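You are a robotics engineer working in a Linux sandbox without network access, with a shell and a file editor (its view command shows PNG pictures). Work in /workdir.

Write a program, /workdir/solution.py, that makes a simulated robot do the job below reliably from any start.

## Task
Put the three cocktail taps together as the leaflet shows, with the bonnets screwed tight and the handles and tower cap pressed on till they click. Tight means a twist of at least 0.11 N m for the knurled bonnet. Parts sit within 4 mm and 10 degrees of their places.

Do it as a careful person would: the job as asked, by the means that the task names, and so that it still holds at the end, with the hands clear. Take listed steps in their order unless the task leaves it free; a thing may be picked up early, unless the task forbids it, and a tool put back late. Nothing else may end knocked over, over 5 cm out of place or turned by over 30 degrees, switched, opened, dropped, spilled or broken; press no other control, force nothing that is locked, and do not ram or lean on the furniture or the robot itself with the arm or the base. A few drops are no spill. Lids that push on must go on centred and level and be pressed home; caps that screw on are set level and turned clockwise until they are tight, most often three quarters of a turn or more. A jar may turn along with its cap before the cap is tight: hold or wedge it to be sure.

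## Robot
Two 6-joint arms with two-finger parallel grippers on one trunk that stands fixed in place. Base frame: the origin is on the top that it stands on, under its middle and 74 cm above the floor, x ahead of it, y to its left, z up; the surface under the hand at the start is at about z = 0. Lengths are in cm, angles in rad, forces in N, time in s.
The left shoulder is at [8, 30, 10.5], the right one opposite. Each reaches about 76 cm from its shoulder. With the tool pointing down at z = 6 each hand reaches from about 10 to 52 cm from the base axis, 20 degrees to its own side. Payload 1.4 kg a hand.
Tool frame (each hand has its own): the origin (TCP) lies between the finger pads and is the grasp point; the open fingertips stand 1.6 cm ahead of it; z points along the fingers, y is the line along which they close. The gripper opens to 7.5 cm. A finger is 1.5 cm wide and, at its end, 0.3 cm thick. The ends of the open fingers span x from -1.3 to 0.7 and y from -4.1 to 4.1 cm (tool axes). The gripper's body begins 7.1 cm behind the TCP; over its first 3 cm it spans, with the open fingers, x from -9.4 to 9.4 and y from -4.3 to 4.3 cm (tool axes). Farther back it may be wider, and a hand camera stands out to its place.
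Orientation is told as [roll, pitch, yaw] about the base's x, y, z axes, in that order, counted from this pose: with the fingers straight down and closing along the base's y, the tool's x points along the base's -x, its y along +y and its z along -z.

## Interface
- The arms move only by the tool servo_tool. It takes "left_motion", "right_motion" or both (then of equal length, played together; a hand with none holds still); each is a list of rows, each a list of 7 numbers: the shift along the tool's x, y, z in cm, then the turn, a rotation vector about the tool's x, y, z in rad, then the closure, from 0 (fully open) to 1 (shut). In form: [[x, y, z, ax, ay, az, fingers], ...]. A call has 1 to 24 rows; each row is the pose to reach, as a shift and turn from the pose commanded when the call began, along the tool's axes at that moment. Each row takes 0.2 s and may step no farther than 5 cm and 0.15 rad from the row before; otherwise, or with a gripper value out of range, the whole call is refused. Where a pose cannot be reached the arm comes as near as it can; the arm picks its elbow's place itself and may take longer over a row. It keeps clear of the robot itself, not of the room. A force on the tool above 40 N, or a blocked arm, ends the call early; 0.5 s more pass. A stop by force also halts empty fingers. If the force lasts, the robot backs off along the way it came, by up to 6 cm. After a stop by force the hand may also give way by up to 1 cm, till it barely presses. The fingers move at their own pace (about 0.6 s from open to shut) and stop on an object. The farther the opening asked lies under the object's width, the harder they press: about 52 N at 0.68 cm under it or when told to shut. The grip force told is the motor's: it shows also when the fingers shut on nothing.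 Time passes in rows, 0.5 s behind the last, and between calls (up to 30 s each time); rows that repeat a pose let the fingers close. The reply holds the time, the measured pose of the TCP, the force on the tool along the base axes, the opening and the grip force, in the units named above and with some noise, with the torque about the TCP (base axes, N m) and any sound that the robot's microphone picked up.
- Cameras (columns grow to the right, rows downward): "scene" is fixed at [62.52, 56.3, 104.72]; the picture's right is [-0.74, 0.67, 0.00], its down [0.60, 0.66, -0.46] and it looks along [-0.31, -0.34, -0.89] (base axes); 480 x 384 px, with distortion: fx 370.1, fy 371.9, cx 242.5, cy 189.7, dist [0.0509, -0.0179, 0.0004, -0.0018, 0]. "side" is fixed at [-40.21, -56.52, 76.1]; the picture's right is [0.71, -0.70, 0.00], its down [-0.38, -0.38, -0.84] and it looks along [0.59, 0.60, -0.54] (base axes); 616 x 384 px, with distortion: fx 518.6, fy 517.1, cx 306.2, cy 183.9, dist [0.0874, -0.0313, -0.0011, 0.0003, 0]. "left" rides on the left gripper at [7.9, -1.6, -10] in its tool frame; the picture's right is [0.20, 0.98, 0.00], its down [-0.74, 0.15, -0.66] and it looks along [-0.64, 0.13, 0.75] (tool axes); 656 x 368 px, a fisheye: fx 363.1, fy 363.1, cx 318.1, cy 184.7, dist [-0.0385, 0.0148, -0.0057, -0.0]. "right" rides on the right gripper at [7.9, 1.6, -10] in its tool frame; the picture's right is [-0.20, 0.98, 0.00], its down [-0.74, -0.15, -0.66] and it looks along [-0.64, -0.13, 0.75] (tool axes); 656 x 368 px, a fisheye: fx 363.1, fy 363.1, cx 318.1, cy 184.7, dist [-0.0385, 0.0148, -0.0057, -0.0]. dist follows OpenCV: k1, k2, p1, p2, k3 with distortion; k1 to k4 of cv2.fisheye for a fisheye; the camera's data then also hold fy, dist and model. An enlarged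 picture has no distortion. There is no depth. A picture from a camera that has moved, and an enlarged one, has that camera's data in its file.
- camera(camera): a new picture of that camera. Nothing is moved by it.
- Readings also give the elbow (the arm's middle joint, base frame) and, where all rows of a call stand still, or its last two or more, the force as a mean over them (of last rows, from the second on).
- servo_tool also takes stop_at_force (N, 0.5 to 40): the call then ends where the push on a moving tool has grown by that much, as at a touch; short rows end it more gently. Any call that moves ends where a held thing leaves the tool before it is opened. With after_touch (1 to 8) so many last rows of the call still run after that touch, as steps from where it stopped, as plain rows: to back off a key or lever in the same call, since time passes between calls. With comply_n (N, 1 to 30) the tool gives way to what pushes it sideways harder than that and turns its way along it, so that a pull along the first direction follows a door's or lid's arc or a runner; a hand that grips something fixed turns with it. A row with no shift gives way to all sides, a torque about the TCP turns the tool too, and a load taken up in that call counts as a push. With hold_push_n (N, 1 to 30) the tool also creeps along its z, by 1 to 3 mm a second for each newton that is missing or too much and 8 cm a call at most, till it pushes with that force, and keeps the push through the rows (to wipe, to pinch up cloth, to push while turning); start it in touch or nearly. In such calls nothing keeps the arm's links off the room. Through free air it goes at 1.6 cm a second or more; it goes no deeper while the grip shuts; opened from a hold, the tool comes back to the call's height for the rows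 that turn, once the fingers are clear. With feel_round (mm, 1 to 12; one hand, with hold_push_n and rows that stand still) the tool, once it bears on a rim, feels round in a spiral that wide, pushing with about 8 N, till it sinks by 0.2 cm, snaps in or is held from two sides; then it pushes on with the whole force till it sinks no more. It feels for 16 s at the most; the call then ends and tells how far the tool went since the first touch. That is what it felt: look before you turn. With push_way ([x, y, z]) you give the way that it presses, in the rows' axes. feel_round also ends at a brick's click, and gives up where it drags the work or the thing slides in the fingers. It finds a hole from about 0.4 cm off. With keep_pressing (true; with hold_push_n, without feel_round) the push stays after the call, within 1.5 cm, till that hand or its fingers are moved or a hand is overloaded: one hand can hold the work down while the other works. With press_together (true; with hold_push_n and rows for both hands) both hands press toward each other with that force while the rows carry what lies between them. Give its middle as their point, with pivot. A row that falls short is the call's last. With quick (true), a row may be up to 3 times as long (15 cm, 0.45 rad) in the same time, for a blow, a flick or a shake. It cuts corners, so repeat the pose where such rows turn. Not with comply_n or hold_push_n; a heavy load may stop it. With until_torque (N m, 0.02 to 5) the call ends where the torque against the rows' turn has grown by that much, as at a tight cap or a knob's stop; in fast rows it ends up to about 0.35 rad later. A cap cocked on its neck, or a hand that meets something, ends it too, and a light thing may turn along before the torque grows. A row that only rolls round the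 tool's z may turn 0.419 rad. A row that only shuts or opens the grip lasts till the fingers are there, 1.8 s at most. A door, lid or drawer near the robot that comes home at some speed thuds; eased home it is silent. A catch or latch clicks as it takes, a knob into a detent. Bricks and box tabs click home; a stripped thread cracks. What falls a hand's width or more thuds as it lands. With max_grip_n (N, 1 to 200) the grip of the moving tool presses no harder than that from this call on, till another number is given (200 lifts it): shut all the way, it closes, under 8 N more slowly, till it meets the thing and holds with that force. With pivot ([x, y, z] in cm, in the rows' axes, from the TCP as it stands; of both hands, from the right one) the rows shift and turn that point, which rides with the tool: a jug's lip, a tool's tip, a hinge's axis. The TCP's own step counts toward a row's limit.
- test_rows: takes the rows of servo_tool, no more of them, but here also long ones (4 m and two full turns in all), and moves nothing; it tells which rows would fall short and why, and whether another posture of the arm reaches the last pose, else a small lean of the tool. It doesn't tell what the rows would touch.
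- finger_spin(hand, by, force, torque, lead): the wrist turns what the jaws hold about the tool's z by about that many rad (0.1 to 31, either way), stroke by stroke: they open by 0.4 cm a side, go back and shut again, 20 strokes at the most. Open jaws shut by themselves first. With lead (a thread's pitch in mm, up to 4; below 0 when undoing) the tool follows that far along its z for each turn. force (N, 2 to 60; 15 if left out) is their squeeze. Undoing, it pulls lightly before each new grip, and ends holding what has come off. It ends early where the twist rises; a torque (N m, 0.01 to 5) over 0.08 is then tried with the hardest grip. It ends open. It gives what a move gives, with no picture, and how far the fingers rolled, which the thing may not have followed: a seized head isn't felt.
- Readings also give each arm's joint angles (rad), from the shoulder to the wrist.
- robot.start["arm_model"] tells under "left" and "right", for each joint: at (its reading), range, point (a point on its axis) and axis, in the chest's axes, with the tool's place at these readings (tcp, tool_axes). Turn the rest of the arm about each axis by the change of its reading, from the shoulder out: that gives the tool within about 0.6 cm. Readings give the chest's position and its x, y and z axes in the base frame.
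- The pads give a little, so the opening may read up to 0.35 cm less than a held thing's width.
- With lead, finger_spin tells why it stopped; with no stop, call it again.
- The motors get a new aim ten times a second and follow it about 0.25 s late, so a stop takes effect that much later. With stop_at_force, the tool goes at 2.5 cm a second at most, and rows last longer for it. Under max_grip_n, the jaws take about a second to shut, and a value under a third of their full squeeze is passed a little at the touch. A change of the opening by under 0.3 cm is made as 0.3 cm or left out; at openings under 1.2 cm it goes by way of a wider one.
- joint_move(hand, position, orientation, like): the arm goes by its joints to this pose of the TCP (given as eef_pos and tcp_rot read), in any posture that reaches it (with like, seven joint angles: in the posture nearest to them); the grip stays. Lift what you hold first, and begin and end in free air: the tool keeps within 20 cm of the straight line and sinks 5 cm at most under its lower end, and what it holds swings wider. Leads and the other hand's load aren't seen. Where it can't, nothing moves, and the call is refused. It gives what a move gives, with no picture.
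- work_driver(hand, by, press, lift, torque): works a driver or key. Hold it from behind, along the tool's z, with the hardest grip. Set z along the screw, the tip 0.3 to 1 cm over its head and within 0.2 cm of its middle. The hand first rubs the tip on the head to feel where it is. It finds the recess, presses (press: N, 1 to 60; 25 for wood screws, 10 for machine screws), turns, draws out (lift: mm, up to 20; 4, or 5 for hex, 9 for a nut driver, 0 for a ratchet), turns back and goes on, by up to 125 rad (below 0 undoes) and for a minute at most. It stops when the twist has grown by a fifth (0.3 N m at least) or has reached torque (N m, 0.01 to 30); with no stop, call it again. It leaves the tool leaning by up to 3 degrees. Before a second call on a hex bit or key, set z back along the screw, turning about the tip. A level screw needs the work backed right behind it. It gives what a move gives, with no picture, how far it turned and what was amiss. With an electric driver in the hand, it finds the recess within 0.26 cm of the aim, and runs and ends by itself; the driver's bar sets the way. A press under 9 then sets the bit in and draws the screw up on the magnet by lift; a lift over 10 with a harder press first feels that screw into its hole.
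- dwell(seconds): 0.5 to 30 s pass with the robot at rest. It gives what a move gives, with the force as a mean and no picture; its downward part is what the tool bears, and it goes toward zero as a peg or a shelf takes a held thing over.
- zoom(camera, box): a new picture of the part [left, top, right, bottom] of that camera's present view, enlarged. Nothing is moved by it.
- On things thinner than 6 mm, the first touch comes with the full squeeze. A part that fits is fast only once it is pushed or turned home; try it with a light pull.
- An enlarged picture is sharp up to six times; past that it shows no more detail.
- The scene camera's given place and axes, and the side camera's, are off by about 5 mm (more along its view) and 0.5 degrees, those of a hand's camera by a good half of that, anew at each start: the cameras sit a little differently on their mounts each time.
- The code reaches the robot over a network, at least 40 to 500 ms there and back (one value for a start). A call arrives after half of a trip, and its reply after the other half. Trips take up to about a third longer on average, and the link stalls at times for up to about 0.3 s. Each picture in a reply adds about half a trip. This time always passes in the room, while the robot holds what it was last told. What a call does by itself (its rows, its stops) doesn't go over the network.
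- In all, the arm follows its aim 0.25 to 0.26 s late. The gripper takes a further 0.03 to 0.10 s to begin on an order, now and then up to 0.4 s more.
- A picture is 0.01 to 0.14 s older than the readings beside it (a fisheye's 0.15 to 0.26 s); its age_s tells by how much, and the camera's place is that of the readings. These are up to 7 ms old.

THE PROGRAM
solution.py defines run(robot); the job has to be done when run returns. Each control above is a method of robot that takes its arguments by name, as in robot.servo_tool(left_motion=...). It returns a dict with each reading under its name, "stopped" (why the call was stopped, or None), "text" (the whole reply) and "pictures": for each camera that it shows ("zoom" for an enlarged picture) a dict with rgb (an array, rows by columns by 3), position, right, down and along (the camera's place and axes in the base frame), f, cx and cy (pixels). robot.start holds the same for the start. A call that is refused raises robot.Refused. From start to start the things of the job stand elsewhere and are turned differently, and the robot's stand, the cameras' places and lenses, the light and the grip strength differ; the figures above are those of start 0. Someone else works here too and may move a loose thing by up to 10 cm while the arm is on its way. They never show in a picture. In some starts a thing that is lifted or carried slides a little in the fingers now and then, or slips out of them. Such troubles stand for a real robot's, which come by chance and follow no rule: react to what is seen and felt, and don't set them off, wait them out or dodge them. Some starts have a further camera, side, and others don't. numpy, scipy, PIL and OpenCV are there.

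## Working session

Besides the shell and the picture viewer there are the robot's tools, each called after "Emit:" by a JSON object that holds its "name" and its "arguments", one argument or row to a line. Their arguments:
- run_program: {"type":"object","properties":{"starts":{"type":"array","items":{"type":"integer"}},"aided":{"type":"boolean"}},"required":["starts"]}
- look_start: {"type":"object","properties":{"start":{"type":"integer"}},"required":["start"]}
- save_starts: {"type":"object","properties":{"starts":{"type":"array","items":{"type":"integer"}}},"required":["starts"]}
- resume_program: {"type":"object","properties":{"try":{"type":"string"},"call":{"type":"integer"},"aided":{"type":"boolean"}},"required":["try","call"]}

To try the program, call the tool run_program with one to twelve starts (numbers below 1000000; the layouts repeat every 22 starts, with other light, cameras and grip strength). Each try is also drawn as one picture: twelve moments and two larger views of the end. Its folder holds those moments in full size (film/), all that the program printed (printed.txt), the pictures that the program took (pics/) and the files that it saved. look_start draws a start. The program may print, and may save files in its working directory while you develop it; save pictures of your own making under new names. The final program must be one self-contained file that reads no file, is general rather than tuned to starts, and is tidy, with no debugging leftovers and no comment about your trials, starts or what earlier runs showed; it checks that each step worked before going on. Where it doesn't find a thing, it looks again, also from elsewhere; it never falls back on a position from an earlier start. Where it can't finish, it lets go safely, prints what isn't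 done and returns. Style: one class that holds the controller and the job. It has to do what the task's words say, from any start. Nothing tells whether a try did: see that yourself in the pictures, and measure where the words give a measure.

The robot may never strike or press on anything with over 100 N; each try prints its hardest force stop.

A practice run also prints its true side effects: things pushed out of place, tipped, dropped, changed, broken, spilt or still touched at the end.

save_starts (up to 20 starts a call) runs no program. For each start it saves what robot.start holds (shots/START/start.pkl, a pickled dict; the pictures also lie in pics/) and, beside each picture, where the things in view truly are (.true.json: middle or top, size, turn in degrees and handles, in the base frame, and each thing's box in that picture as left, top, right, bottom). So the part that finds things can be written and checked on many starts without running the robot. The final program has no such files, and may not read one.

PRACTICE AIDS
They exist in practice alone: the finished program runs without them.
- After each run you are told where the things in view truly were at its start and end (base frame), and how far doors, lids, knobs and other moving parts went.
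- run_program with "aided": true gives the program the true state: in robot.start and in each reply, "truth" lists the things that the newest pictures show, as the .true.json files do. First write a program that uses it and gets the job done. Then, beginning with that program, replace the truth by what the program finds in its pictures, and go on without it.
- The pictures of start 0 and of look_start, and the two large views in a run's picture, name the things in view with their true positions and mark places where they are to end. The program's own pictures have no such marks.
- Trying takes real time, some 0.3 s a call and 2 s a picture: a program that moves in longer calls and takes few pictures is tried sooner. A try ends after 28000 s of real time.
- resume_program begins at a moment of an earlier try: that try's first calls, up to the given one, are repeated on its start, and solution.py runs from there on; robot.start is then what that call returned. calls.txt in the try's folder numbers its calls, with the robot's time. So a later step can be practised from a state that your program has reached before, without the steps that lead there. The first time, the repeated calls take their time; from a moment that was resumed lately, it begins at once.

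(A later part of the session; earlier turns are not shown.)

```bash
cd /workdir; cat src/f_work.py src/g_job.py
```

```text
    # ------------------------------------------------------------ planning

    def freedom(self, arm, poses, width, but, lifts):
        """Rates tool poses by the room about the arm, there and with the hand raised and drawn back."""
        q = self.joints_for(arm, np.array([shift(z=up) @ poses @ shift(z=-back) for up, back in lifts]))
        rating = np.full(len(poses), -9.0)
        ok = ((q > LIMITS[0] + 0.03) & (q < LIMITS[1] - 0.03)).all((0, 2))
        if ok.any():
            gap = self.clearance(arm, q[:, ok].reshape(-1, 6), width, but=but, finesse=12, alone=True)
            strain = np.square(2 * (q[0, ok] - LIMITS.mean(0)) / (LIMITS[1] - LIMITS[0])) @ [0.2, 0.2, 0.2, 0, 0.5, 0.4]
            gap = gap.reshape(len(lifts), -1).min(0)
            rating[ok] = np.where(gap > 0.3, 1 + np.minimum(gap, 2.5) - 0.5 * strain, gap - 0.3)
        return rating

    def best_pose(self, arm, thing, at, hold):
        """Of the tool poses that hold a thing at a pose in the same way, the best: (rating, pose)."""
        turns = TURNS.get(thing.kind, 1)
        poses = at @ turn(2, np.arange(turns) * 2 * np.pi / turns) @ hold.pose
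        rating = self.freedom(arm, poses, hold.opening, [thing], PARTS[thing.kind].lifts)
        return rating.max(), poses[rating.argmax()]

    @staticmethod
    def beside(thing, hold, place):
        """A hold shifted by as much as the thing is set down beside a place on the tower."""
        part = PARTS[thing.kind]
        if not part.aside or place[2, 3] < 0.3:
            return hold
        return Record(**{**vars(hold), "pose": shift(*(part.aside * hold.out + part.depth * Z)) @ hold.pose})

    def ratings(self, thing, at, setting=False):
        return np.array([[self.best_pose(arm, thing, at, self.beside(thing, hold, at) if setting else hold)[0]
                          for hold in PARTS[thing.kind].holds] for arm in self.arms])

    def stations(self, thing):
        """Free places where a thing can be set down to be taken anew."""
        others = [other for other in self.things if other is not thing]
        if thing.kind in BADGES:
            return [place for _, place in STEPS[3]
                    if all(other.lost or norm(other.pose[:3, 3] - place[:3, 3]) > 2 for other in self.things)]
        if thing.kind not in LIKELY:
            return []
        spots = apply(self.stand, [(x, y, 0) for x in (22, 32, 42) for y in range(-48, 49, 12)]) * [1, 1, 0]
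        places = [shift(*spot) @ turn(2, a * DEG) for spot in spots for a in ((0,) if TURNS[thing.kind] > 2 else (0, 90))]
        margin = np.vstack([HULLS[thing.kind] + 3 * way for way in (X, -X, Y, -Y, 0 * X)])
        return [place for place in places if (place[:2, 3] > TABLE[0] + 4).all()
                and not self.occupied(apply(place, margin), others).any()]

    def plan(self, thing, goal):
        """The arm, the hold and the place for a thing's next move: its goal, or else a station on the way."""
        holds = PARTS[thing.kind].holds

        def worth(take, put):
            least = np.minimum(take, put)
            return np.where(least > 0, least + 0.1 * np.maximum(take, put) - [hold.cost for hold in holds], -99)

        take, put = self.ratings(thing, thing.pose), self.ratings(thing, goal, True)
        options = [(worth(take, put).max(), worth(take, put), goal)]
        if options[0][0] < 1.5 and min(take.max(), put.max()) > 0:
            for place in self.stations(thing):
                there = self.ratings(thing, place)
                options.append((min(worth(take, there).max(), worth(there, put).max()) - 1.2, worth(take, there), place))
        value, table, place = max(options, key=lambda option: option[0])
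        i, j = np.unravel_index(table.argmax(), table.shape)
        return Record(value=value, thing=thing, arm=self.arms[i], hold=holds[j], place=place)

    # ------------------------------------------------------------ taking things

    def on_tower(self, thing):
        return not thing.lost and distance(thing.pose[None, :3, 3] * [1, 1, 0], [block((-20, -14, 0), (4, 14, 1))]) < 0.1

    def reach_for(self, arm, thing, pose, opening):
        """Brings the open hand near a pose at a thing and looks at it. Gives the pose as it then should be."""
        hold = inv(thing.pose) @ pose
        self.use(arm)
        self.open_to(arm, opening)
        arm.drift = np.eye(4)
        self.travel(arm, self.joints_for(arm, shift(z=2) @ pose @ shift(z=-3)))
        if self.on_tower(thing):
            self.sight_place(arm, pose[:3, 3])
            found = PARTS[thing.kind].aside or self.sight_on_tower(arm, thing)
        else:
            seen = self.inspect(arm, thing, 1.5, pose[:3, 3] if PARTS[thing.kind].aside else None)
            found, thing.pose = seen.sure, seen.pose if seen.sure else thing.pose
        if not found:
            thing.lost = True
            raise Setback("the %s is not where it was" % thing.kind)
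        return thing.pose @ hold

    def fetch(self, arm, thing, hold):
        part = PARTS[thing.kind]
        pose = self.best_pose(arm, thing, thing.pose, hold)[1]
        thing.pose = pose @ inv(hold.pose)
        pose = self.reach_for(arm, thing, pose, hold.opening)
        self.approach(arm, pose, (1.8, 0.6, 0), 0.08)
        thing.grip, thing.hold = inv(self.tool(arm)) @ thing.pose, hold
        self.grasp(arm, hold.width, part.squeeze)
        arm.held = thing
        stop = self.slide(arm, shift(z=part.lifts[1][0]) @ self.tool(arm), step=0.6)
        if stop:
            raise Setback("the %s did not come up: %s" % (thing.kind, stop))

    def approach(self, arm, pose, heights, tolerance):
        """Comes down on a pose in stages, each of which takes out what the joints' friction left over."""
        for height in heights:
            self.slide(arm, shift(z=height) @ pose, step=0.6)
        for _ in range(3):
            off = self.tool(arm)[:3, 3] - pose[:3, 3] - Z * heights[-1]
            if norm(off * [1, 1, 0.6]) < tolerance or norm(off) > 0.5:
                return
            self.slide(arm, shift(z=heights[-1]) @ pose)

    def grasp(self, arm, width, squeeze):
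        arm.squeeze = 0.0
        self.play(arm, [arm.read] * 3, max_grip_n=squeeze)
        if not self.holds_width(arm, width):
            raise Setback("the fingers closed on %.1f cm, not on %.1f cm" % (self.reply[arm.name + "_width"], width))

    def holds_width(self, arm, width):
        return -0.45 < self.reply[arm.name + "_width"] - width < 0.25

    # ------------------------------------------------------------ placing things

    def measure_grip(self, arm):
        """Finds from a picture how a small thing lies in the hand."""
        thing, tool = arm.held, self.tool(arm)
        lo, hi = BOUNDS[thing.kind]
        pose = self.pose_of(thing)
        view = self.look(arm, apply(pose, (lo + hi) / 2), norm(hi - lo) / 2, [thing])
        seen = track(SHAPES[thing.kind], [pose], view, 0.4, [0.2, 0.1, 0.2, 0.03, 0.04, 0.02], inv(thing.grip) @ shift(z=1))
        if seen.match < 0.3:
            raise Setback("the %s does not show in the hand" % thing.kind)
        thing.grip = inv(tool) @ seen.pose

    def sight_place(self, arm, point, but=None):
        """Takes out the arm's error near a point of the tower, from how its camera shows the tower there."""
        marks = self.things[:1] + [thing for thing in self.things if thing.kind in ("tray", "grate") and point[2] < 10
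                                   and self.on_tower(thing) and thing is not but and thing is not arm.held]
        view = self.look(arm, point, 10 if point[2] > 10 else 20, marks)
        seen = track(joined(*[(thing.pose, SHAPES[thing.kind]) for thing in marks]), [np.eye(4)], view, 0.8,
                     [0.3] * 3 + [0.012] * 3, shift(*point))
        if seen.match > 0.55:
            arm.drift = inv(seen.pose) @ arm.drift
        elif point[2] > 10:
            raise Setback("the tower does not show as it should")

    def sight_on_tower(self, arm, thing):
        """Finds just how a small thing sits on the tower. Gives whether it is about where it should be."""
        lo, hi = BOUNDS[thing.kind]
        middle = shift(*(lo + hi) / 2)
        view = self.look(arm, (thing.pose @ middle)[:3, 3], norm(hi - lo) / 2 + 1, [thing])
        seen = track(SHAPES[thing.kind], [shift(z=z) @ thing.pose for z in (-0.5, 0, 0.5, 1)], view, 0.15,
                     [0.08, 0.08, 0.5, 0.03, 0.03, 0.01], middle, level=True)
        if seen.match < PROOF[thing.kind][0] - 0.1:
            return False
        thing.pose = seen.pose
        return True

    def face(self, thing):
        """Brings the camera of a free hand to where it shows most of a thing. Gives its arm."""
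        points = apply(thing.pose, HULLS[thing.kind])
        points, solids, options = points[::1 + len(points) // 40], self.solids([thing]), []
        for arm in self.arms:
            own = moved(inv(arm.eye), fingers(7.5).solids)
            for q, eye in zip(*self.viewpoints(arm, points.mean(0), 20, 32, alone=True)):
                view = Record(pose=eye, f=363, middle=np.array([340, 170]), size=(680, 340), screens=solids + moved(eye, own))
                steep = min((eye[2, 3] - points[:, 2].mean()) / norm(eye[:3, 3] - points.mean(0)), 0.8)
                options.append((shows(view, points).mean() + 0.7 * steep + self.random.uniform(0, 0.05)
                                - norm((q - self.joints(arm)) * LEVERS) / 500, arm, q))
        _, arm, q = max(options, key=lambda option: option[0])
        self.go_and_look(arm, q)
        return arm

    def sight_long(self, thing, goal):
        """Finds how the tray or the grate lies: in its place, on the rim of that, or with one side on the rim."""
        arm, half, rim = self.face(thing), BOUNDS[thing.kind][1] - 0.5, PARTS[thing.kind].depth
        flat = levelled(thing.pose, goal[2, 3])
        poses = [flat] + [shift(z=rim) @ flat @ turn(2, a * DEG) for a in range(-12, 13, 3)]
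        for out, a in product((X, -X, Y, -Y), (-3, 0, 3)):
            span = 2 * abs(out @ half) - max((flat[:3, 3] - goal[:3, 3]) @ flat[:3, :3] @ out, 0)
            poses.append(flat @ turn(2, a * DEG) @ twist(np.r_[-out * half, np.cross(out, Z) * rim / span])
                         @ shift(*out * half))
        self.sight_place(arm, goal[:3, 3], thing)
        seen = track(SHAPES[thing.kind], poses, self.look(arm, flat[:3, 3] + Z, 16, [thing]), 1.5,
                     [0.5, 0.5, 0.2, 0.015, 0.03, 0.04], shift(z=1.5), level=True)
        if seen.match < 0.6:
            raise Setback("the %s does not show where it was put" % thing.kind)
        thing.pose = seen.pose

    def put(self, arm, place):
        """Carries the held thing to a place, sets it there and lets go."""
        thing = arm.held
        part = PARTS[thing.kind]
        on_table = place[2, 3] < 0.3
        depth = 0 if on_table or part.aside else part.depth
        hold = Record(**{**vars(thing.hold), "pose": inv(thing.grip)})
        rating, pose = self.best_pose(arm, thing, place, self.beside(thing, hold, place))
        if rating < -0.2:
            raise Setback("the %s lies in the hand so that it cannot be put down" % thing.kind)
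        place = pose @ thing.grip
        self.use(arm)
        self.travel(arm, self.joints_for(arm, shift(z=depth + 1.5 + 1.5 * bool(part.aside)) @ pose))
        if not part.aside:
            self.measure_grip(arm)
        if not on_table:
            self.slide(arm, shift(z=depth + 0.8 + 1.5 * bool(part.aside)) @ place @ inv(thing.grip), step=0.4)
            self.sight_place(arm, pose[:3, 3] if part.aside else place[:3, 3] + Z * depth)
        pose = place @ inv(thing.grip)
        self.approach(arm, pose, (depth + 0.5, depth + 0.25), 0.06)
        self.slide(arm, shift(z=-0.3 if depth or part.aside else -0.1) @ pose, step=0.25, stop_at_force=8)
        if depth and self.height_over(arm, pose) > 0.35 + 0.5 * part.click:
            self.press(arm, 10, feel_round=3)
            if self.height_over(arm, pose) > 0.35 + 0.5 * part.click:
                raise Setback("the %s does not go in" % thing.kind)
        clicked = part.click and not on_table and self.press_home(arm)
        self.release(arm, place)
        return clicked

    def height_over(self, arm, pose):
        return self.tool(arm)[2, 3] - pose[2, 3]

    def press(self, arm, force, **options):
        """Pushes straight down with a force."""
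        return self.play(arm, [arm.read] * 4, hold_push_n=force, push_way=[*map(float, -self.tool(arm)[2, :3])],
                         **options)

    def press_home(self, arm):
        """Presses harder and harder till a click is heard."""
        start, self.sounds = self.tool(arm), []
        for force in (12, 18, 24, 30):
            if not any("snap" in sound or "click" in sound for sound in self.sounds):
                self.press(arm, force)
        self.slide(arm, start)
        return any("snap" in sound or "click" in sound for sound in self.sounds)

    def release(self, arm, pose):
        thing, arm.held = arm.held, None
        thing.pose = pose
        self.open_to(arm, thing.hold.opening)
        self.withdraw(arm)

    def withdraw(self, arm):
        self.slide(arm, shift(z=2) @ self.tool(arm) @ shift(z=-3))

    # ------------------------------------------------------------ pushing the tray and the grate home

    def push_home(self, thing, goal):
        """Prods the tray or the grate till it sinks into its place. Where it lies beside that, it is lined up first."""
        part = PARTS[thing.kind]
        half = BOUNDS[thing.kind][1] - 0.5
        for _ in range(10):
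            self.sight_long(thing, goal)
            goal = max((goal, goal @ turn(2, np.pi)), key=lambda M: M[:3, 0] @ thing.pose[:3, 0])
            error = untwist(inv(levelled(thing.pose, 0)) @ levelled(goal, 0))[[0, 1, 5]] * [1, 1, GYRATION]
            height, slopes = thing.pose[2, 3] - goal[2, 3], thing.pose[2, :2] * half[:2]
            if height + np.abs(slopes).sum() < 0.4 and norm(error[:2]) < 0.28:
                return
            lateral = error * (np.abs(error) < max(np.abs(error[:2]).max(), 1.5))
            if height - np.abs(slopes).sum() > 0.3 and norm(lateral) > 0.12:
                error = lateral
            error[:2] -= 0.3 * np.clip(2 * slopes / part.depth, -1, 1)
            self.nudge(thing, error)
        raise Setback("the %s does not settle in its place" % thing.kind)

    def nudge(self, thing, error):
        """Pushes a flat thing at that of its faces which takes out most of an error (x, y, turn * GYRATION)."""
        faces = PARTS[thing.kind].faces
        effects = np.array([np.r_[way[:2], np.cross(spot, way)[2] / GYRATION] for spot, way in faces])
        gains = effects @ error / norm(effects, axis=1)
        best = Record(value=-99)
        for i in np.argsort(-gains):
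            worth = 12 * gains[i] / gains.max()
            if gains[i] > 0.4 * gains.max() and worth + 3 > best.value:
                prod = self.prod(thing, *faces[i], effects[i] @ error)
                prod.value, prod.effect = prod.value + worth, effects[i] * gains[i] / norm(effects[i])
                best = max(best, prod, key=lambda prod: prod.value)
        if best.value < 0:
            raise Setback("no finger gets at the %s to push it" % thing.kind)
        arm = best.arm
        self.approach(arm, self.reach_for(arm, thing, best.begin, 0), (2.0, 0), 0.15)
        for _ in range(2):
            if self.slide(arm, best.end, step=0.3, stop_at_force=8):
                break
        self.slide(arm, shift(*-0.3 * best.way) @ self.tool(arm))
        self.withdraw(arm)
        thing.pose = thing.pose @ shift(*best.effect[:2]) @ turn(2, best.effect[2] / GYRATION)

    def prod(self, thing, spot, way, far):
        """The best arm and tool poses for the shut fingers to push a spot of a thing's face so far."""
        spot, way = apply(thing.pose, spot), levelled(thing.pose, 0)[:3, :3] @ way
        tilt, yaw, roll = np.mgrid[-20:60:10, 0:360:15, -30:31:15].reshape(3, -1)
        begin = pointing(tilt, yaw) @ turn(0, roll * DEG)
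        skin = FINGERTIPS @ np.swapaxes(begin[:, :3, :3], 1, 2)
        lowest = skin[..., 2].min(1)
        ahead = np.where(skin[..., 2] < lowest[:, None] + 1.05, skin @ way, -9)
        touch = skin[np.arange(len(skin)), ahead.argmax(1)]
        begin[:, :3, 3] = spot - 0.6 * way - np.c_[touch[:, :2], lowest]
        end = shift(*(0.6 + far) * way) @ begin
        free = np.array([np.minimum(self.freedom(arm, begin, 0, [], [(0, 0), (2.5, 0), (2, 3)]),
                                    self.freedom(arm, end, 0, [thing], [(0, 0), (2, 3)])) for arm in self.arms])
        value = np.where(free > 0, free - (touch[:, 2] - lowest) - (np.abs(tilt - 15) + np.abs(roll)) / 60, -99)
        i, j = np.unravel_index(value.argmax(), value.shape)
        return Record(value=value.max(), arm=self.arms[i], begin=begin[j], end=end[j], way=way)

    # ------------------------------------------------------------ screwing

    def choose_stroke(self, thing):
        """The arm, the hold and the tool poses, 5 degrees apart, of a long clockwise stroke on a thing."""
        options = []
        for arm, hold in product(self.arms, PARTS[thing.kind].holds):
            poses = shift(*thing.pose[:3, 3]) @ turn(2, -np.arange(-36, 72) * 5 * DEG) @ hold.pose
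            free = self.freedom(arm, poses, hold.opening, [thing], [(0, 0), (-0.5, 0), (2, 3)]) > 1.6
            ends = np.flatnonzero(np.diff(np.r_[False, free, False])).reshape(-1, 2)
            options += [(min(b - a, 23) - 10 * hold.cost + (b - a) / 10, arm, hold, poses[a:b])
                        for a, b in ends if b - a > 5]
        if not options:
            raise Setback("no arm can turn the %s" % thing.kind)
        _, arm, hold, poses = max(options, key=lambda option: option[0])
        spare = max(len(poses) - 23, 0) // 2
        return arm, hold, poses[spare:spare + 23]

    def follow(self, arm, poses, **options):
        """Moves the tool through poses in the world."""
        return self.play(arm, list(chain(self.joints_for(arm, poses))[6]), **options)

    def screw(self, thing, goal):
        """Turns a bonnet down, stroke by stroke, till it is tight. The light grip slips before the thread can strip."""
        thing.pose = goal
        arm, hold, poses = self.choose_stroke(thing)
        self.reach_for(arm, thing, poses[0], hold.opening)
        self.approach(arm, poses[0], (1.5, 0), 0.1)
        turned = 0
        while turned < 5 * 360:
            self.grasp(arm, hold.width, 25)
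            stop = self.follow(arm, poses[[*range(1, len(poses)), -1]], hold_push_n=3, until_torque=0.15,
                               push_way=[*map(float, -self.tool(arm)[2, :3])])
            reached = norm(untwist(inv(poses) @ self.tool(arm))[:, 3:], axis=1).argmin()
            turned += 5 * reached
            if stop:
                axis = shift(*goal[:3, 3])
                self.follow(arm, axis @ turn(2, -np.array([3, 6, 9, 12, 12]) * DEG) @ inv(axis) @ self.tool(arm))
            self.open_to(arm, hold.opening)
            if stop:
                break
            poses = shift(z=-0.15 * 5 * reached / 360) @ poses
            self.follow(arm, poses[[*range(reached - 1, -1, -1), 0, 0]])
            self.approach(arm, poses[0], (0,), 0.1)
        self.withdraw(arm)
        thing.pose = shift(z=-0.5) @ goal
        self.sight_place(arm, goal[:3, 3])
        if not stop or not self.sight_on_tower(arm, thing) or thing.pose[2, 3] > goal[2, 3] - 0.25:
            raise Setback("the bonnet did not go down tight")

    # ------------------------------------------------------------ the job

    def next_move(self, kind, goal):
        """The best move of any loose thing of a kind toward a goal."""
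        moves = [self.plan(thing, goal) for thing in self.things if thing.kind == kind and not thing.done and not thing.lost]
        return max(moves, key=lambda move: move.value, default=Record(value=-99))

    def best_order(self, step):
        """The order of a step's parts in which they are least in each other's way."""
        options = []
        for order in permutations(step):
            before, values = [dict(vars(thing)) for thing in self.things], []
            for kind, goal in order:
                move = self.next_move(kind, goal)
                values.append(move.value)
                if move.value > -9:
                    move.thing.pose, move.thing.done = goal, True
            for thing, state in zip(self.things, before):
                vars(thing).update(state)
            options.append((min(values) + 0.2 * sum(values), order))
            if min(values) > 2:
                break
        return max(options, key=lambda option: option[0])[1]

    def mount(self, kind, goal):
        """Brings a thing of a kind to its goal and makes it fast there."""
        if kind == "grate":
            goal = levelled(next(thing.pose for thing in self.things if thing.kind == "tray"), goal[2, 3])
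        for _ in range(4):
            move = self.next_move(kind, goal)
            if move.value < -9:
                raise Setback("no arm can carry the %s to its place" % kind)
            self.fetch(move.arm, move.thing, move.hold)
            clicked = self.put(move.arm, move.place)
            if move.place is goal:
                break
        thing, part = move.thing, PARTS[kind]
        if part.aside:
            self.push_home(thing, goal)
        else:
            self.sight_place(move.arm, goal[:3, 3] + Z * part.depth)
            if not self.sight_on_tower(move.arm, thing):
                raise Setback("the %s does not show in its place" % kind)
        if kind == "bonnet":
            self.screw(thing, goal)
        if part.click and not clicked:
            raise Setback("the %s did not click" % kind)
        thing.done = True

    def get_ready(self):
        for arm in self.arms:
            q, goal = self.joints(arm), self.parking(arm)
            self.swing(arm, [q, np.r_[q[0], goal[1:]], goal])
        self.find_tower()
        self.survey()
```

```bash
cd /workdir; cat devrun.py x6.py build.py lg.sh tl.py ed.py; cat show.py
```

```text
import pickle,time,traceback
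np.set_printoptions(suppress=True,precision=2,linewidth=200)
class Proxy:
    def __init__(s,r): s.r=r; s.start=r.start; s.Refused=r.Refused; s.log=[]; s.n=0
    def __getattr__(s,name):
        def f(**kw):
            r=getattr(s.r,name)(**kw); s.n+=1
            s.log.append((s.n,name,kw,{k:v for k,v in r.items() if k!='pictures'})); return r
        return f
_fit=fit; FITS=[]
def fit(s,M,views,*a,**k):
    r=_fit(s,M,views,*a,**k)
    FITS.append(dict(n=getattr(views[0],'n',None),s=s,M0=M,M=r.pose,match=r.match,count=r.count,C=views[0].pose.copy(),screens=views[0].screens,who=sys._getframe(1).f_code.co_name)); return r
_track=track
def track(s,poses,view,*a,**k):
    n=len(FITS); r=_track(s,poses,view,*a,**k); del FITS[n:]; who=sys._getframe(1).f_code.co_name
    FITS.append(dict(n=getattr(view,'n',None),s=s,M0=poses[len(poses)//2],M=r.pose,match=r.match,count=r.count,C=view.pose.copy(),screens=view.screens,who=who))
    M0=poses[len(poses)//2]@a[2]; M=r.pose@a[2]
    if DEV and who!='inspect': DEV[0].say(who,'match',r.match,r.count,'moved mm',((M[:3,3]-M0[:3,3])*10).round(1),'deg',(untwist(M@inv(M0))[3:]/DEG).round(1))
    return r
import sys
DEV=[]; STATE=None
class Dev(TapAssembly):
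    def __init__(s,robot):
        s.px=Proxy(robot); s.out=open('log.txt','w'); s.snaps=[]; s.t0=time.time()
        if STATE:
            import glob
            f=glob.glob('/workdir/runs/%03d_*/state_%d.pkl'%STATE)[0]
            vars(s).update(pickle.load(open(f,'rb'))); [setattr(a,'name',a.hand) for a in s.arms if hasattr(a,'hand')]; s.robot=s.px; s.px.n=STATE[1]; s.call('dwell',seconds=.5)
        else: super().__init__(s.px)
    def truth(s,name):
        T=[t for t in next(e[3]['truth'] for e in s.px.log[::-1] if e[3].get('truth')) if name in t['name']]
        return [(s.stand@shift(*t['centre'][:2],t['foot_top_z'][0])@turn(2,(t['yaw']+90)*DEG),t) for t in T]
    def call(s,name,**kw):
        r=super().call(name,**kw)
        if name!='zoom':
            x=[l for l in r['text'].split('\n') if not l.startswith(('left_','right_','chest','t:')) and 'joints allow' not in l]
            if x: s.say('   >',{k:v for k,v in kw.items() if 'motion' not in k and k!='push_way'},x)
        return r
    def off(s,arm,pose,tag=''):
        T=s.tool(arm); s.say(tag,'off mm',((T[:3,3]-pose[:3,3])*10).round(1),'deg',(untwist(T@inv(pose))[3:]/DEG).round(1),'F',s.reply[arm.name+'_wrist_force'],'T',s.reply[arm.name+'_ft_torque'],'w',s.reply[arm.name+'_width'],s.reply[arm.name+'_gripper_force'])
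    def approach(s,arm,pose,heights,tolerance):
        super().approach(arm,pose,heights,tolerance)
        if len(heights)>1: s.off(arm,shift(z=heights[-1])@pose,'approach')
    def say(s,*a):
        print(f"[{s.px.n} {s.reply['t']:.0f}s]",*[np.round(x,2) if isinstance(x,(float,np.floating)) else x for x in a],file=s.out); s.out.flush()
    def snap(s,arm,point,half):
        v=super().snap(arm,point,half); v.n=s.px.n
        s.snaps.append(dict(n=v.n,hand=arm.name,joints=v.joints,told=v.told,eye=arm.eye,flaws=arm.flaws,stand=s.stand,held=arm.held and (arm.held.kind,arm.held.grip))); return v
    def zoom(s,*a):
        v=super().zoom(*a); v.n=s.px.n; return v
    def inspect(s,camera,thing,reach,aim=None):
        r=super().inspect(camera,thing,reach,aim); s.say('INSPECT',thing.kind,camera.name,'sure' if r.sure else 'no','match',r.match,'paint',r.paint,'share',r.share,'n',r.count,'at',r.pose[:3,3],heading(r.pose)/DEG); return r
    def tr(s,thing):
        T=next((e[3]['truth'] for e in s.px.log[::-1] if e[3].get('truth')),[]); p=apply(inv(s.stand)@s.pose_of(thing),BOUNDS[thing.kind].mean(0))
        T=[t for t in T if NAMES[next(k for k in NAMES if k in t['name'])]==thing.kind]
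        if T: t=min(T,key=lambda t:norm(t['centre']-p)); return 'true',t['centre'],t['foot_top_z'],t['yaw'],t['tilt']
        return ('?',)
    def fetch(s,arm,thing,hold):
        s.say('fetch',thing.kind,arm.name,'tilt',np.arccos(-hold.pose[2,2])/DEG,'w',hold.width,hold.out); super().fetch(arm,thing,hold); s.off(arm,s.tool(arm),'lifted')
    def measure_grip(s,arm):
        super().measure_grip(arm); s.say('   held',*s.tr(arm.held))
    def release(s,arm,pose):
        t=arm.held; s.off(arm,pose@inv(t.grip),'release'); s.say('   ',*s.tr(t)); super().release(arm,pose)
    def press(s,arm,force,**o):
        s.say('   before press',s.tool(arm)[:3,3],*s.tr(arm.held)); r=super().press(arm,force,**o); s.say('   after',s.tool(arm)[:3,3],s.reply[arm.name+'_wrist_force'],*s.tr(arm.held)); return r
    def reach_for(s,arm,thing,pose,opening):
        if opening==0: s.say('  prod',arm.name,apply(pose,1.5*Z),'z',pose[:3,2])
        return super().reach_for(arm,thing,pose,opening)
    def route(s,arm,a,b):
        t=time.time(); p=super().route(arm,a,b); L=norm(np.diff(p,axis=0)*LEVERS,axis=1).sum(); D=norm((b-a)*LEVERS)
        if L>D+25: s.say('detour',arm.name,round(D),round(L),len(p),round(time.time()-t,1))
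        return p
    def nudge(s,thing,goal):
        a=thing.pose.copy(); s.say('nudge',goal); super().nudge(thing,goal); s.say('nudged',(thing.pose-a)[:3,3],heading(inv(a)@thing.pose)/DEG)
    def sight_long(s,thing,goal):
        super().sight_long(thing,goal); s.say('SEEN',thing.kind,thing.pose[:3,3],'up',thing.pose[:2,2]/DEG,'yaw',heading(thing.pose)/DEG,*s.tr(thing))
    def sight_on_tower(s,arm,thing):
        r=super().sight_on_tower(arm,thing); s.say('SEEN',thing.kind,r,thing.pose[:3,3],(untwist(thing.pose)[3:]/DEG).round(1),'tilt',np.arccos(thing.pose[2,2])/DEG,*s.tr(thing)); return r
    def follow(s,arm,poses,**o):
        r=super().follow(arm,poses,**o)
        if arm.squeeze is not None: s.say('   stroke',len(poses),s.reply[arm.name+'_ft_torque'],*s.tr(Record(kind='bonnet',pose=shift(*s.tool(arm)[:3,3]))))
        return r
    def scan(s,view,kind,count):
        r=super().scan(view,kind,count); s.say('scan',view.n,view.camera.name,kind,len(r)); return r
    def learn(s,arm,view,seen,truly,doubt):
        super().learn(arm,view,seen,truly,doubt); s.say('learn',arm.name,seen.match,untwist(inv(truly)@seen.pose)*np.r_[1,1,1,[1/DEG]*3])
    def dump(s):
        arms=[{k:v for k,v in vars(a).items() if k!='lens'} for a in s.arms]
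        pickle.dump(dict(log=s.px.log,fits=FITS,snaps=s.snaps,arms=arms,stand=s.stand,things=s.things),open('log.pkl','wb'))
    def checkpoint(s,tag):
        st={k:v for k,v in vars(s).items() if k not in('robot','px','out','snaps','t0','reply')}
        pickle.dump(st,open(f'state_{s.px.n}.pkl','wb')); s.say('checkpoint',tag,round(time.time()-s.t0))
def run(robot):
    d=Dev(robot); DEV.append(d)
    try: experiment(d)
    except Exception: d.say(traceback.format_exc()); print(traceback.format_exc()[-600:])
    d.dump(); print('calls',d.px.n,'real',round(time.time()-d.t0))
NAMES={'drip tray':'tray','drip grate':'grate','negroni':'red','spritz':'orange','mojito':'green','lever':'lever','bush':'bush','bonnet':'bonnet','handle':'handle','cap':'cap'}
def tower_truth(d,zmin=15):
    T=next(e[3]['truth'] for e in d.px.log[::-1] if e[3].get('truth'))
    d.say('TRUTH',[(t['name'].split()[-1],t['centre'],t['foot_top_z'],t['yaw'],t['tilt']) for t in T if t['centre'][2]>zmin])
def pick_of(d,kind,i=0): return [t for t in d.things if t.kind==kind and t.pose[2,3]<10][i]
def carry(d,thing,goal):
    arm,hold=d.choose_grip(thing,goal); d.say(thing.kind,arm.name,np.arccos(-hold[2,2])/DEG)
    d.fetch(arm,thing,hold); d.off(arm,d.tool(arm),'lifted'); d.checkpoint('held')
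    pose=d.hover(arm,goal); d.checkpoint('over'); return arm,pose
def experiment(d):
    if not STATE: d.get_ready(); d.checkpoint('ready')
    for step in STEPS:
        step=[(k,g) for k,g in step if not any(t.done and t.kind==k and norm(t.pose[:3,3]-g[:3,3])<2 for t in d.things)]
        for kind,goal in (d.best_order(step) if len(step)>1 else step):
            d.say('STEP',kind,goal[:3,3]); d.mount(kind,goal); d.checkpoint('done '+kind)
import sys,re,json,glob
par=json.load(open('/workdir/params.json'))
src=''.join(open(f).read() for f in sorted(glob.glob('/workdir/src/*.py')))
src=re.sub(r'\$(\w+)',lambda m:repr(round(float(par[m.group(1)]),2)),src)
for f in sys.argv[1:]: src+='\n'+open('/workdir/'+f).read()
open('/workdir/solution.py','w').write(src); compile(src,'solution.py','exec'); print(src.count('\n'),'lines')
#!/bin/bash
# lg.sh RUNDIRPATTERN [from-call] [to-call]
for d in runs/$1*; do echo "=== $d"; grep -v "INSPECT.*\(scene\|side\)\|scan \|learn " $d/log.txt | awk -v a=${2:-0} -v b=${3:-99999} '{ if (match($0,/^\[[0-9]+ /)) n=substr($0,2,RLENGTH-2)+0; if (n>=a && n<=b) print }' | sed 's/  */ /g; s/\[ /[/g' | cut -c1-${W:-200}; done
from dev import *
run=glob.glob('runs/'+sys.argv[1]+'*')[0]; d,L=endstate(run); a,b=map(int,sys.argv[2:4])
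for e in L['log']:
    if a<=e[0]<=b and e[1]=='servo_tool':
        h='left' if 'left_motion' in e[2] else 'right'; arm=next(x for x in d.arms if x.name==h); arm.drift=np.eye(4); arm.read=read_pose(e[3],h); T=d.tool(arm)
        print(e[0],h,len(e[2][h+'_motion']),T[:3,3].round(2),'z',T[:3,2].round(2),'y',T[:3,1].round(2),e[3][h+'_wrist_force'],e[3][h+'_width'],(e[3]['stopped'] or '')[:30])
def sub(f,*pairs):
    f='/workdir/'+f; s=open(f).read()
    for a,b in pairs:
        assert s.count(a)==1,(a,s.count(a)); s=s.replace(a,b)
    open(f,'w').write(s)
def swap(f,start,end,new):
    f='/workdir/'+f; s=open(f).read(); assert s.count(start)==1,(start,s.count(start)); i=s.index(start); j=s.index(end,i+len(start)) if end else len(s)
    open(f,'w').write(s[:i]+new+s[j:])
import sys
from dev import *
def pics(run):
    L=pickle.load(open(run+'/log.pkl','rb')); zs=[e[0] for e in L['log'] if e[1]=='zoom']
    fs=sorted(glob.glob(run+'/pics/*_zoom.png'))[-len(zs):]
    return L,dict(zip(zs,fs))
def load(f):
    j=json.load(open(f[:-4]+'.json')); j['rgb']=cv2.imread(f)[:,:,::-1]; v=make_view(j); return v
if __name__=='__main__':
    a=sys.argv[1:]; run=lastrun()
    if a and a[0].startswith('r'): run=glob.glob('/workdir/runs/%03d*'%int(a[0][1:]))[0] if '_' not in a[0] else '/workdir/runs/'+a[0][1:]; a=a[1:]
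    cols=3; w=520; raw=False
    while a and a[0][0] in 'cwx':
        if a[0][0]=='c': cols=int(a[0][1:])
        elif a[0][0]=='w': w=int(a[0][1:])
        else: raw=True
        a=a[1:]
    L,P=pics(run); ims=[]; want=[]
    for x in a:
        if '-' in x: lo,hi=map(int,x.split('-')); want+=[n for n in P if lo<=n<=hi]
        else: want.append(int(x))
    for n in (want or P):
        v=load(P[n]); k=w/max(v.size); im=cv2.resize((255*(cv2.imread(P[n])/255)**.75).astype(np.uint8),None,fx=k,fy=k,interpolation=cv2.INTER_AREA if k<1 else cv2.INTER_CUBIC); t=str(n)
        for F in L['fits']:
            if F['n']==n and not raw:
                v.pose=F['C']; v.screens=F['screens']; draw(F['s'],F['M'],v,im,k,spacing=7/k,col=(0,255,0) if F['match']>.6 else (0,0,255)); t+=' %s %.2f'%(F['who'][:7],F['match'])
        cv2.putText(im,t[:60],(4,16),0,.5,(0,255,255),1); ims.append(im)
    tile(ims,'/workdir/view/a.png',cols)
```

```bash
cd /workdir; cat dev.py; ls runs/025_start0 | head -30; head -20 runs/025_start0/calls.txt; cat runs/025_start0/printed.txt | tail -5; grep checkpoint runs/025_start0/log.txt; nproc; free -g
```

```text
import json,re,pickle,glob,sys,time
import numpy as np, cv2
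np.set_printoptions(suppress=True,precision=3,linewidth=190)
def params(): return json.load(open('/workdir/params.json'))
def subst(src,par,nd=3): return re.sub(r'\$(\w+)',lambda m:repr(round(float(par[m.group(1)]),nd)),src)
def source(f): return open('/workdir/src/'+f).read()
exec(source('a_geom.py')+source('b_vision.py'))
def shapes(par=None):
    g=dict(globals()); exec(subst(source('c_shapes.py'),par or params(),6),g); return g
exec(subst(source('c_shapes.py'),params()))
from tile import tile
def draw(s,M,view,im=None,k=1,col=(0,255,0),gamma=.7,spacing=5):
    if im is None: im=cv2.resize((255*(np.clip(view.rgb[:,:,::-1],0,255)/255)**gamma).astype(np.uint8),None,fx=k,fy=k,interpolation=cv2.INTER_CUBIC)
    for p in outline(s,M,view,spacing)[2]: cv2.circle(im,tuple(np.round(((p+.5)*k-.5)*16).astype(int)),14,col,-1,cv2.LINE_AA,4)
    return im
def pinhole(p,f=None,size=None):
    """remap a start picture to a pinhole one"""
    H,W=p['rgb'].shape[:2]; f=f or p['f']; w,h=size or (W,H); K=np.array([[p['f'],0,p['cx']],[0,p.get('fy',p['f']),p['cy']],[0,0,1]]); N=np.array([[f,0,w/2],[0,f,h/2],[0,0,1]])
    if p.get('model')=='fisheye': m=cv2.fisheye.initUndistortRectifyMap(K,np.array(p['dist']),np.eye(3),N,(w,h),cv2.CV_32FC1)
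    else: m=cv2.initUndistortRectifyMap(K,np.array(p.get('dist',[0.]*5)),np.eye(3),N,(w,h),cv2.CV_32FC1)
    return dict(p,rgb=cv2.remap(np.ascontiguousarray(p['rgb']),*m,cv2.INTER_CUBIC,borderMode=cv2.BORDER_REPLICATE),f=f,cx=w/2,cy=h/2)
def refine(groups,free,sched=(3,3,2,2,1.5,1.5,1,1,.8,.8),pw=20,save=True):
    """groups: Records with M, items=[(maker(g)->shape, view)], spread, pivot(optional)"""
    par=params(); n=len(free)
    for G in groups: G.M0=G.M.copy(); G.pivot=getattr(G,'pivot',np.eye(4))
    for sg in sched:
        g0=shapes(par); gs=[shapes({**par,f:par[f]+1e-4}) for f in free]
        A=np.zeros((n,n)); b=np.zeros(n); keep=[]
        for G in groups:
            rows=[]
            for mk,v in G.items:
                s=mk(g0); P,Q,uv,nr=outline(s,G.M,v,5); N=inv(v.pose)@G.M; eye=inv(N)[:3,3]; step=5*norm(eye)/v.f
                if not len(P): continue
                P0=edges(s,eye,step)[0]; idx=np.array([np.argmin(np.abs(P0-p).sum(1)) for p in P])
                g=v.f/Q[:,2:]*np.c_[nr,-(nr*Q[:,:2]).sum(1)/Q[:,2]]@N[:3,:3]; Jp=np.zeros((len(P),n))
                for j,gg in enumerate(gs):
                    P1=edges(mk(gg),eye,step)[0]
                    if P1.shape==P0.shape: Jp[:,j]=((P1-P0)[idx]*g).sum(1)/1e-4
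                Jp[np.abs(Jp)>2e3]=0; g=g@G.pivot[:3,:3]
                off,w=edge_peaks(v,uv,nr,int(3*sg+2)); a=w*np.exp(-.5*(off/sg)**2); tot=a.sum(1)
                rows.append(np.c_[g,np.cross(apply(inv(G.pivot),P),g),tot/(tot+.15),(a*off).sum(1)/(tot+1e-9),Jp])
            r=np.vstack(rows); Jm,W,tgt,Jp=r[:,:6],r[:,6],r[:,7],r[:,8:]; G.match=W.mean()
            pr=np.diag(np.square(2/np.array(G.spread))); sofar=untwist(inv(G.M0@G.pivot)@G.M@G.pivot)
            Hm=inv(Jm.T@(Jm*W[:,None])+pr); B=Jm.T@(Jp*W[:,None]); gm=Jm.T@(W*tgt)*1.3-pr@sofar
            A+=Jp.T@(Jp*W[:,None])-B.T@Hm@B; b+=Jp.T@(W*tgt)*1.3-B.T@Hm@gm; keep.append((Hm,B,gm))
        x=np.linalg.solve(A+pw*np.eye(n),b)
        for f,d in zip(free,x): par[f]=round(par[f]+float(d),4)
        for G,(Hm,B,gm) in zip(groups,keep): G.M=G.M@G.pivot@twist(Hm@(gm-B@x))@inv(G.pivot)
    print({k:round(par[k],3) for k in free}); print(np.round([G.match for G in groups],2))
    if save: json.dump(par,open('/workdir/params.json','w'))
    return shapes(par)
def setp(**kw):
    p=params(); p.update(kw); json.dump(p,open('/workdir/params.json','w'))
def base_of(h): return shift(6,30*SIDE[h])
def grid(r,step,dims=2):
    a=np.arange(-r,r+1e-6,step); return np.array([(x,y,0) for x in a for y in a])
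def coarse(s,M,v,r=3,step=.4,yaws=(0,),depths=(0,)):
    """shift across the view"""
    best=(-9,M); d=apply(M,(0,0,0))-v.pose[:3,3]; d/=norm(d); u=np.cross(d,v.pose[:3,0]); u/=norm(u); off=grid(r,step)@np.array([u,np.cross(d,u),d])
    for a in yaws:
        for dd in depths:
            N=shift(*(d*dd))@M@turn(2,a*DEG); sc=scores(s,N,[v],off,step); i=sc.argmax()
            if sc[i]>best[0]: best=(sc[i],shift(*off[i])@N)
    return best[1]
def handview(e,mount=np.eye(4)):
    h=e['h']; v=make_view(e['pic']); F=base_of(h)@read_pose(e['read'],h); v.pose=F@mount@inv(F)@v.pose; v.screens=moved(F,fingers(e['read'][h+'_width']).solids); v.tool=F; return v
def load_class():
    exec(subst(''.join(open(f).read() for f in sorted(glob.glob('/workdir/src/[d-z]*.py'))),params()),globals()); return TapAssembly
def lastrun(): return sorted(glob.glob('/workdir/runs/*'))[-1]
def state(run,n):
    T=load_class(); d=T.__new__(T); vars(d).update(pickle.load(open(glob.glob('/workdir/runs/%03d_*/state_%d.pkl'%(run,n))[0],'rb'))); [setattr(a,'name',a.hand) for a in d.arms if hasattr(a,'hand')]; return d
def loadpic(f):
    j=json.load(open(f[:-4]+'.json')); j['rgb']=cv2.imread(f)[:,:,::-1]; return make_view(j)
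def runpics(run):
    L=pickle.load(open(run+'/log.pkl','rb')); zs=[e[0] for e in L['log'] if e[1]=='zoom']
    return L,dict(zip(zs,sorted(glob.glob(run+'/pics/*_zoom.png'))[-len(zs):]))
def laststate(run):
    T=load_class(); d=T.__new__(T); f=max(glob.glob(run+'/state_*.pkl'),key=lambda f:int(f.split('_')[-1][:-4])); vars(d).update(pickle.load(open(f,'rb'))); return d
def replay(d,L,P,n,but=()):
    """the view of call n, situated as things are in d"""
    v=loadpic(P[n]); v.n=n; d.reply=[e[3] for e in L['log'] if e[0]<=n and 't' in e[3]][-1]
    for a in d.arms: a.read=read_pose(d.reply,a.name)
    sn=next((s for s in L['snaps'] if s['n']==n),None)
    if sn: v.arm=next(a for a in d.arms if a.name==sn['hand']); v.arm.read=sn['told']@inv(v.arm.mount); v.joints=d.joints(v.arm)
    else: v.pose=next(c for c in d.cameras if c.name==next(e[2]['camera'] for e in L['log'] if e[0]==n)).pose
    return d.situate(v,but)
KINDS={'drip tray':'tray','drip grate':'grate','negroni badge':'red','spritz badge':'orange','mojito badge':'green','valve lever':'lever','nylon bush':'bush','knurled bonnet':'bonnet','tap handle':'handle','tower cap':'cap'}
def truths(S,stand,L=None):
    T={}
    for ts in [json.load(open(f))['things'] for f in glob.glob(f'/workdir/shots/{S}/pics/*.true.json')]+([e[3].get('truth') or [] for e in L['log']] if L else []):
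        for t in ts: T[(t['name'],round(t['centre'][0]),round(t['centre'][1]))]=t
    out=[Record(kind=KINDS[t['name']],pose=stand@shift(*t['centre'][:2],t['foot_top_z'][0])@turn(2,(t['yaw']+90)*DEG)) for t in T.values()]
    red=next(t for t in out if t.kind=='red'); return out+[Record(kind='rack',pose=levelled(red.pose,0))]
def endstate(run):
    """state at the end of a run"""
    if isinstance(run,str) and '/' not in run: run='/workdir/runs/'+run
    d=laststate(run); L=pickle.load(open(run+'/log.pkl','rb')); d.things=L['things']; d.stand=L['stand']
    for a,s in zip(d.arms,L['arms']): vars(a).update(s)
    d.reply=[e[3] for e in L['log'] if 't' in e[3]][-1]; return d,L
calls.txt
film
film.png
log.pkl
log.txt
pics
printed.txt
solution.py
state_108.pkl
state_145.pkl
state_168.pkl
state_212.pkl
state_234.pkl
state_257.pkl
state_276.pkl
state_298.pkl
state_398.pkl
state_426.pkl
state_445.pkl
state_466.pkl
state_57.pkl
1 3.0 s servo_tool
2 6.0 s servo_tool
3 6.0 s zoom
4 6.2 s zoom
5 8.4 s zoom
6 8.9 s zoom
7 9.1 s zoom
8 12.4 s zoom
9 13.6 s zoom
10 14.5 s zoom
11 14.8 s zoom
12 15.1 s zoom
13 15.3 s zoom
14 15.5 s zoom
15 15.8 s zoom
16 16.0 s zoom
17 16.2 s zoom
18 16.4 s zoom
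19 16.8 s zoom
20 17.0 s zoom
  File "solution.py", line 1243, in reach_for
    raise Setback("the %s is not where it was" % thing.kind)
<run_path>.Setback: the bush is not where it was

calls 469 real 973
[57 84s] checkpoint ready 93
[108 192s] checkpoint done tray 198
[145 289s] checkpoint done grate 312
[168 326s] checkpoint done cap 348
[212 398s] checkpoint done red 413
[234 434s] checkpoint done orange 449
[257 474s] checkpoint done green 484
[276 508s] checkpoint done lever 519
[298 545s] checkpoint done bush 559
[398 805s] checkpoint done bonnet 830
[426 852s] checkpoint done handle 891
[445 886s] checkpoint done lever 928
[466 920s] checkpoint done lever 966
    d.say('STEP',kind,goal[:3,3]); d.mount(kind,goal); d.checkpoint('done '+kind)
2
               total        used        free      shared  buff/cache   available
Mem:               3           0           3           0           0           3
Swap:              0           0           0
```

```bash
cd /workdir; W=170 ./lg.sh 025_start0 298 426 | head -60; sed -n 318,345p runs/025_start0/calls.txt | tr '\n' ';'
```

```text
=== runs/025_start0
[298 545s] sight_on_tower match 0.73 310 moved mm [-0.6 0.3 -2.9] deg [0.2 -0.1 -0. ]
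[298 545s] SEEN bush True [-10.09 7.83 19.61] [0.2 -0. -30. ] tilt 0.17 true [29.4, 18.3, 19.9] [19.4, 20.4] -34.0 0
[298 545s] checkpoint done bush 559
[298 545s] STEP bonnet [-10.03 7.8 19.1 ]
[298 545s] fetch bonnet left tilt 25.0 w 2.9 [0. 0. 0.]
[301 553s] INSPECT bonnet left sure match 0.62 paint 1.0 share 1.0 n 301 at [-8.88 -25.75 -0.23] -60.0
[304 559s] approach off mm [0.6 -0.3 0.2] deg [0.1 -0.1 0.1] F [0.1, 0.1, 2.8] T [0.05, 0.12, -0.03] w 5.08 0.2
[306 564s] lifted off mm [0. 0. 0.] deg [-0. 0. 0.] F [0.2, -0.6, -1.9] T [-0.06, -0.02, 0.03] w 2.76 35.7
[308 569s] measure_grip match 0.62 407 moved mm [-0.3 1.4 1.1] deg [0.1 -0.1 0. ]
[308 569s] held true [29.0, 18.6, 25.4] [24.3, 26.5] -40.0 0
[310 571s] sight_place match 0.78 310 moved mm [-0.4 -0. -0.4] deg [-0. -0.1 -0. ]
[312 574s] approach off mm [-0. -0.2 0.5] deg [0.1 0. -0.1] F [1.2, -0.4, 1.9] T [0.01, 0.0, 0.01] w 2.76 35.4
[313 577s] > {'stop_at_force': 8} ["stopped in row 13 (left hand): the force on the tool changed by as much as was asked; the commanded pose now lies on the row's line, a
[313 577s] before press [-10.15 7.89 22.1 ] true [29.3, 18.2, 21.4] [20.3, 22.5] -40.0 0
[314 595s] > {'hold_push_n': 10, 'feel_round': 3} ['the left tool went since the first touch: [-0.05, 0.06, -0.06]']
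[314 595s] after [-10.43 8.03 21. ] [-0.1, -1.3, 10.1] true [29.1, 18.3, 20.5] [19.2, 21.7] -41.0 5
[314 595s] release off mm [-0.7 1.2 0.7] deg [-2.1 -4.1 -0.5] F [-0.1, -1.3, 10.1] T [0.04, -0.13, 0.04] w 2.76 35.4
[314 595s] true [29.1, 18.3, 20.5] [19.2, 21.7] -41.0 5
[317 598s] sight_place match 0.78 368 moved mm [1.1 0.5 -0.2] deg [0.1 0.2 0.1]
[318 598s] sight_on_tower match 0.68 317 moved mm [2. -1. -6.4] deg [-0.4 -0.9 -0. ]
[318 598s] SEEN bonnet True [-9.82 7.69 18.96] [-0.2 -1. -30. ] tilt 0.99 true [29.3, 18.3, 20.2] [19.1, 21.3] -97.0 0
[320 602s] sight_place match 0.81 218 moved mm [-0.3 0.4 0.1] deg [0.2 -0.1 0.1]
[321 602s] sight_on_tower match 0.67 299 moved mm [2.7 1.2 -6.5] deg [0.4 -0.7 0. ]
[321 602s] SEEN bonnet True [-9.75 7.93 18.95] [0.4 -0.7 0. ] tilt 0.78 true [29.3, 18.3, 20.2] [19.1, 21.3] -97.0 0
[326 610s] approach off mm [-1.2 0.1 -0.6] deg [-0. 0.1 -0.3] F [2.0, -0.9, 1.6] T [0.03, 0.01, 0.01] w 5.06 0.1
[328 618s] stroke 18 [0.01, -0.05, 0.08] true [29.3, 18.3, 20.1] [19.0, 21.2] -180.0 0
[333 633s] stroke 18 [-0.03, 0.03, 0.04] true [29.3, 18.3, 20.1] [19.0, 21.2] 96.0 0
[338 648s] stroke 18 [-0.06, -0.05, 0.06] true [29.3, 18.3, 20.0] [18.9, 21.1] 10.0 0
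[344 663s] stroke 18 [-0.15, -0.05, 0.09] true [29.3, 18.3, 20.0] [18.9, 21.1] -75.0 0
[350 678s] stroke 18 [-0.04, 0.04, 0.04] true [29.3, 18.3, 20.0] [18.9, 21.1] -160.0 0
[357 695s] stroke 18 [-0.03, 0.0, 0.03] true [29.3, 18.3, 19.9] [18.8, 21.0] 118.0 0
[362 710s] stroke 18 [-0.09, -0.1, 0.03] true [29.3, 18.3, 19.9] [18.8, 21.0] 34.0 0
[367 724s] stroke 18 [-0.09, -0.01, 0.0] true [29.3, 18.3, 19.9] [18.8, 21.0] -51.0 0
[373 739s] stroke 18 [-0.07, -0.05, 0.01] true [29.3, 18.3, 19.8] [18.7, 20.9] -136.0 0
[378 755s] stroke 18 [-0.13, 0.04, 0.03] true [29.3, 18.3, 19.8] [18.7, 20.9] 139.0 0
[383 770s] stroke 18 [0.05, -0.08, 0.0] true [29.3, 18.3, 19.8] [18.7, 20.9] 56.0 0
[388 786s] stroke 18 [0.07, 0.03, 0.06] true [29.3, 18.3, 19.7] [18.6, 20.8] -28.0 0
[393 800s] > {'hold_push_n': 3, 'until_torque': 0.15} ['stopped in row 13 (left hand): the torque grew by the amount asked; the commanded pose is now the measured one']
[393 800s] stroke 18 [0.09, 0.05, -0.14] true [29.3, 18.3, 19.7] [18.6, 20.8] -89.0 0
[394 802s] stroke 5 [0.17, -0.02, 0.38] true [29.3, 18.3, 19.7] [18.6, 20.8] -97.0 0
[397 805s] sight_place match 0.8 376 moved mm [1.5 0.1 -0.6] deg [-0.2 0.1 0. ]
[398 805s] sight_on_tower match 0.67 304 moved mm [1.2 -1.7 -5.6] deg [-0.6 -0.8 0. ]
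[398 805s] SEEN bonnet True [-9.89 7.62 18.54] [-0.6 -0.8 0. ] tilt 1.0 true [29.3, 18.3, 19.7] [18.6, 20.8] -97.0 0
[398 805s] checkpoint done bonnet 830
[398 805s] STEP handle [-10.03 7.8 20.9 ]
[398 805s] fetch handle right tilt 55.0 w 2.36 [0. 0. 0.]
[402 816s] INSPECT handle right sure match 0.65 paint 0.0 share 0.9 n 233 at [9.9 -20.19 1.11] 24.23
[405 822s] approach off mm [0.4 0. 0.4] deg [-0.1 -0.1 0.2] F [-1.4, 0.4, 0.9] T [-0.03, 0.02, 0.0] w 4.6 0.1
[407 825s] lifted off mm [0. 0. 0.] deg [-0. 0. 0.] F [0.6, 0.9, -1.7] T [0.04, -0.03, -0.02] w 2.28 52.5
[409 830s] measure_grip match 0.58 282 moved mm [-0.8 0.9 2.4] deg [-0.3 0.2 0. ]
[409 830s] held true [29.0, 18.1, 28.6] [24.5, 32.7] -50.0 1
[411 832s] sight_place match 0.75 37 moved mm [3.9 -0.9 2.4] deg [-0.5 -0.2 0.2]
[416 839s] approach off mm [0.3 -0.2 1.6] deg [0.2 -0.2 0.1] F [-1.5, -2.3, -2.3] T [0.01, -0.01, -0.01] w 2.28 52.1
[417 842s] before press [-10.37 7.12 26.64] true [29.4, 18.4, 25.1] [21.0, 29.2] -50.0 1
[418 843s] after [-10.22 7.16 26.35] [-1.6, -1.5, 8.7] true [29.4, 18.5, 25.1] [20.9, 29.2] -50.0 1
[418 843s] before press [-10.22 7.16 26.35] true [29.4, 18.5, 25.1] [20.9, 29.2] -50.0 1
[419 844s] after [-9.93 7.63 26.07] [-2.2, -2.7, 12.5] true [29.6, 18.8, 25.0] [20.8, 29.3] -51.0 7
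[419 844s] before press [-9.93 7.63 26.07] true [29.6, 18.8, 25.0] [20.8, 29.3] -51.0 7
[420 846s] after [-9.83 7.77 25.49] [-4.4, -10.3, 16.2] true [29.6, 18.8, 25.0] [20.7, 29.3] -52.0 8
318 599.0 s zoom;319 602.1 s servo_tool;320 602.1 s zoom;321 602.8 s zoom;322 605.3 s servo_tool;323 606.9 s servo_tool;324 608.1 s servo_tool;325 609.3 s servo_tool;326 610.5 s servo_tool;327 612.7 s servo_tool;328 617.7 s servo_tool;329 619.3 s servo_tool;330 623.7 s servo_tool;331 624.9 s servo_tool;332 627.2 s servo_tool;333 632.6 s servo_tool;334 634.6 s servo_tool;335 639.0 s servo_tool;336 640.2 s servo_tool;337 642.4 s servo_tool;338 648.2 s servo_tool;339 649.8 s servo_tool;340 654.2 s servo_tool;341 655.4 s servo_tool;342 656.6 s servo_tool;343 658.8 s servo_tool;344 663.0 s servo_tool;345 664.6 s servo_tool;
```

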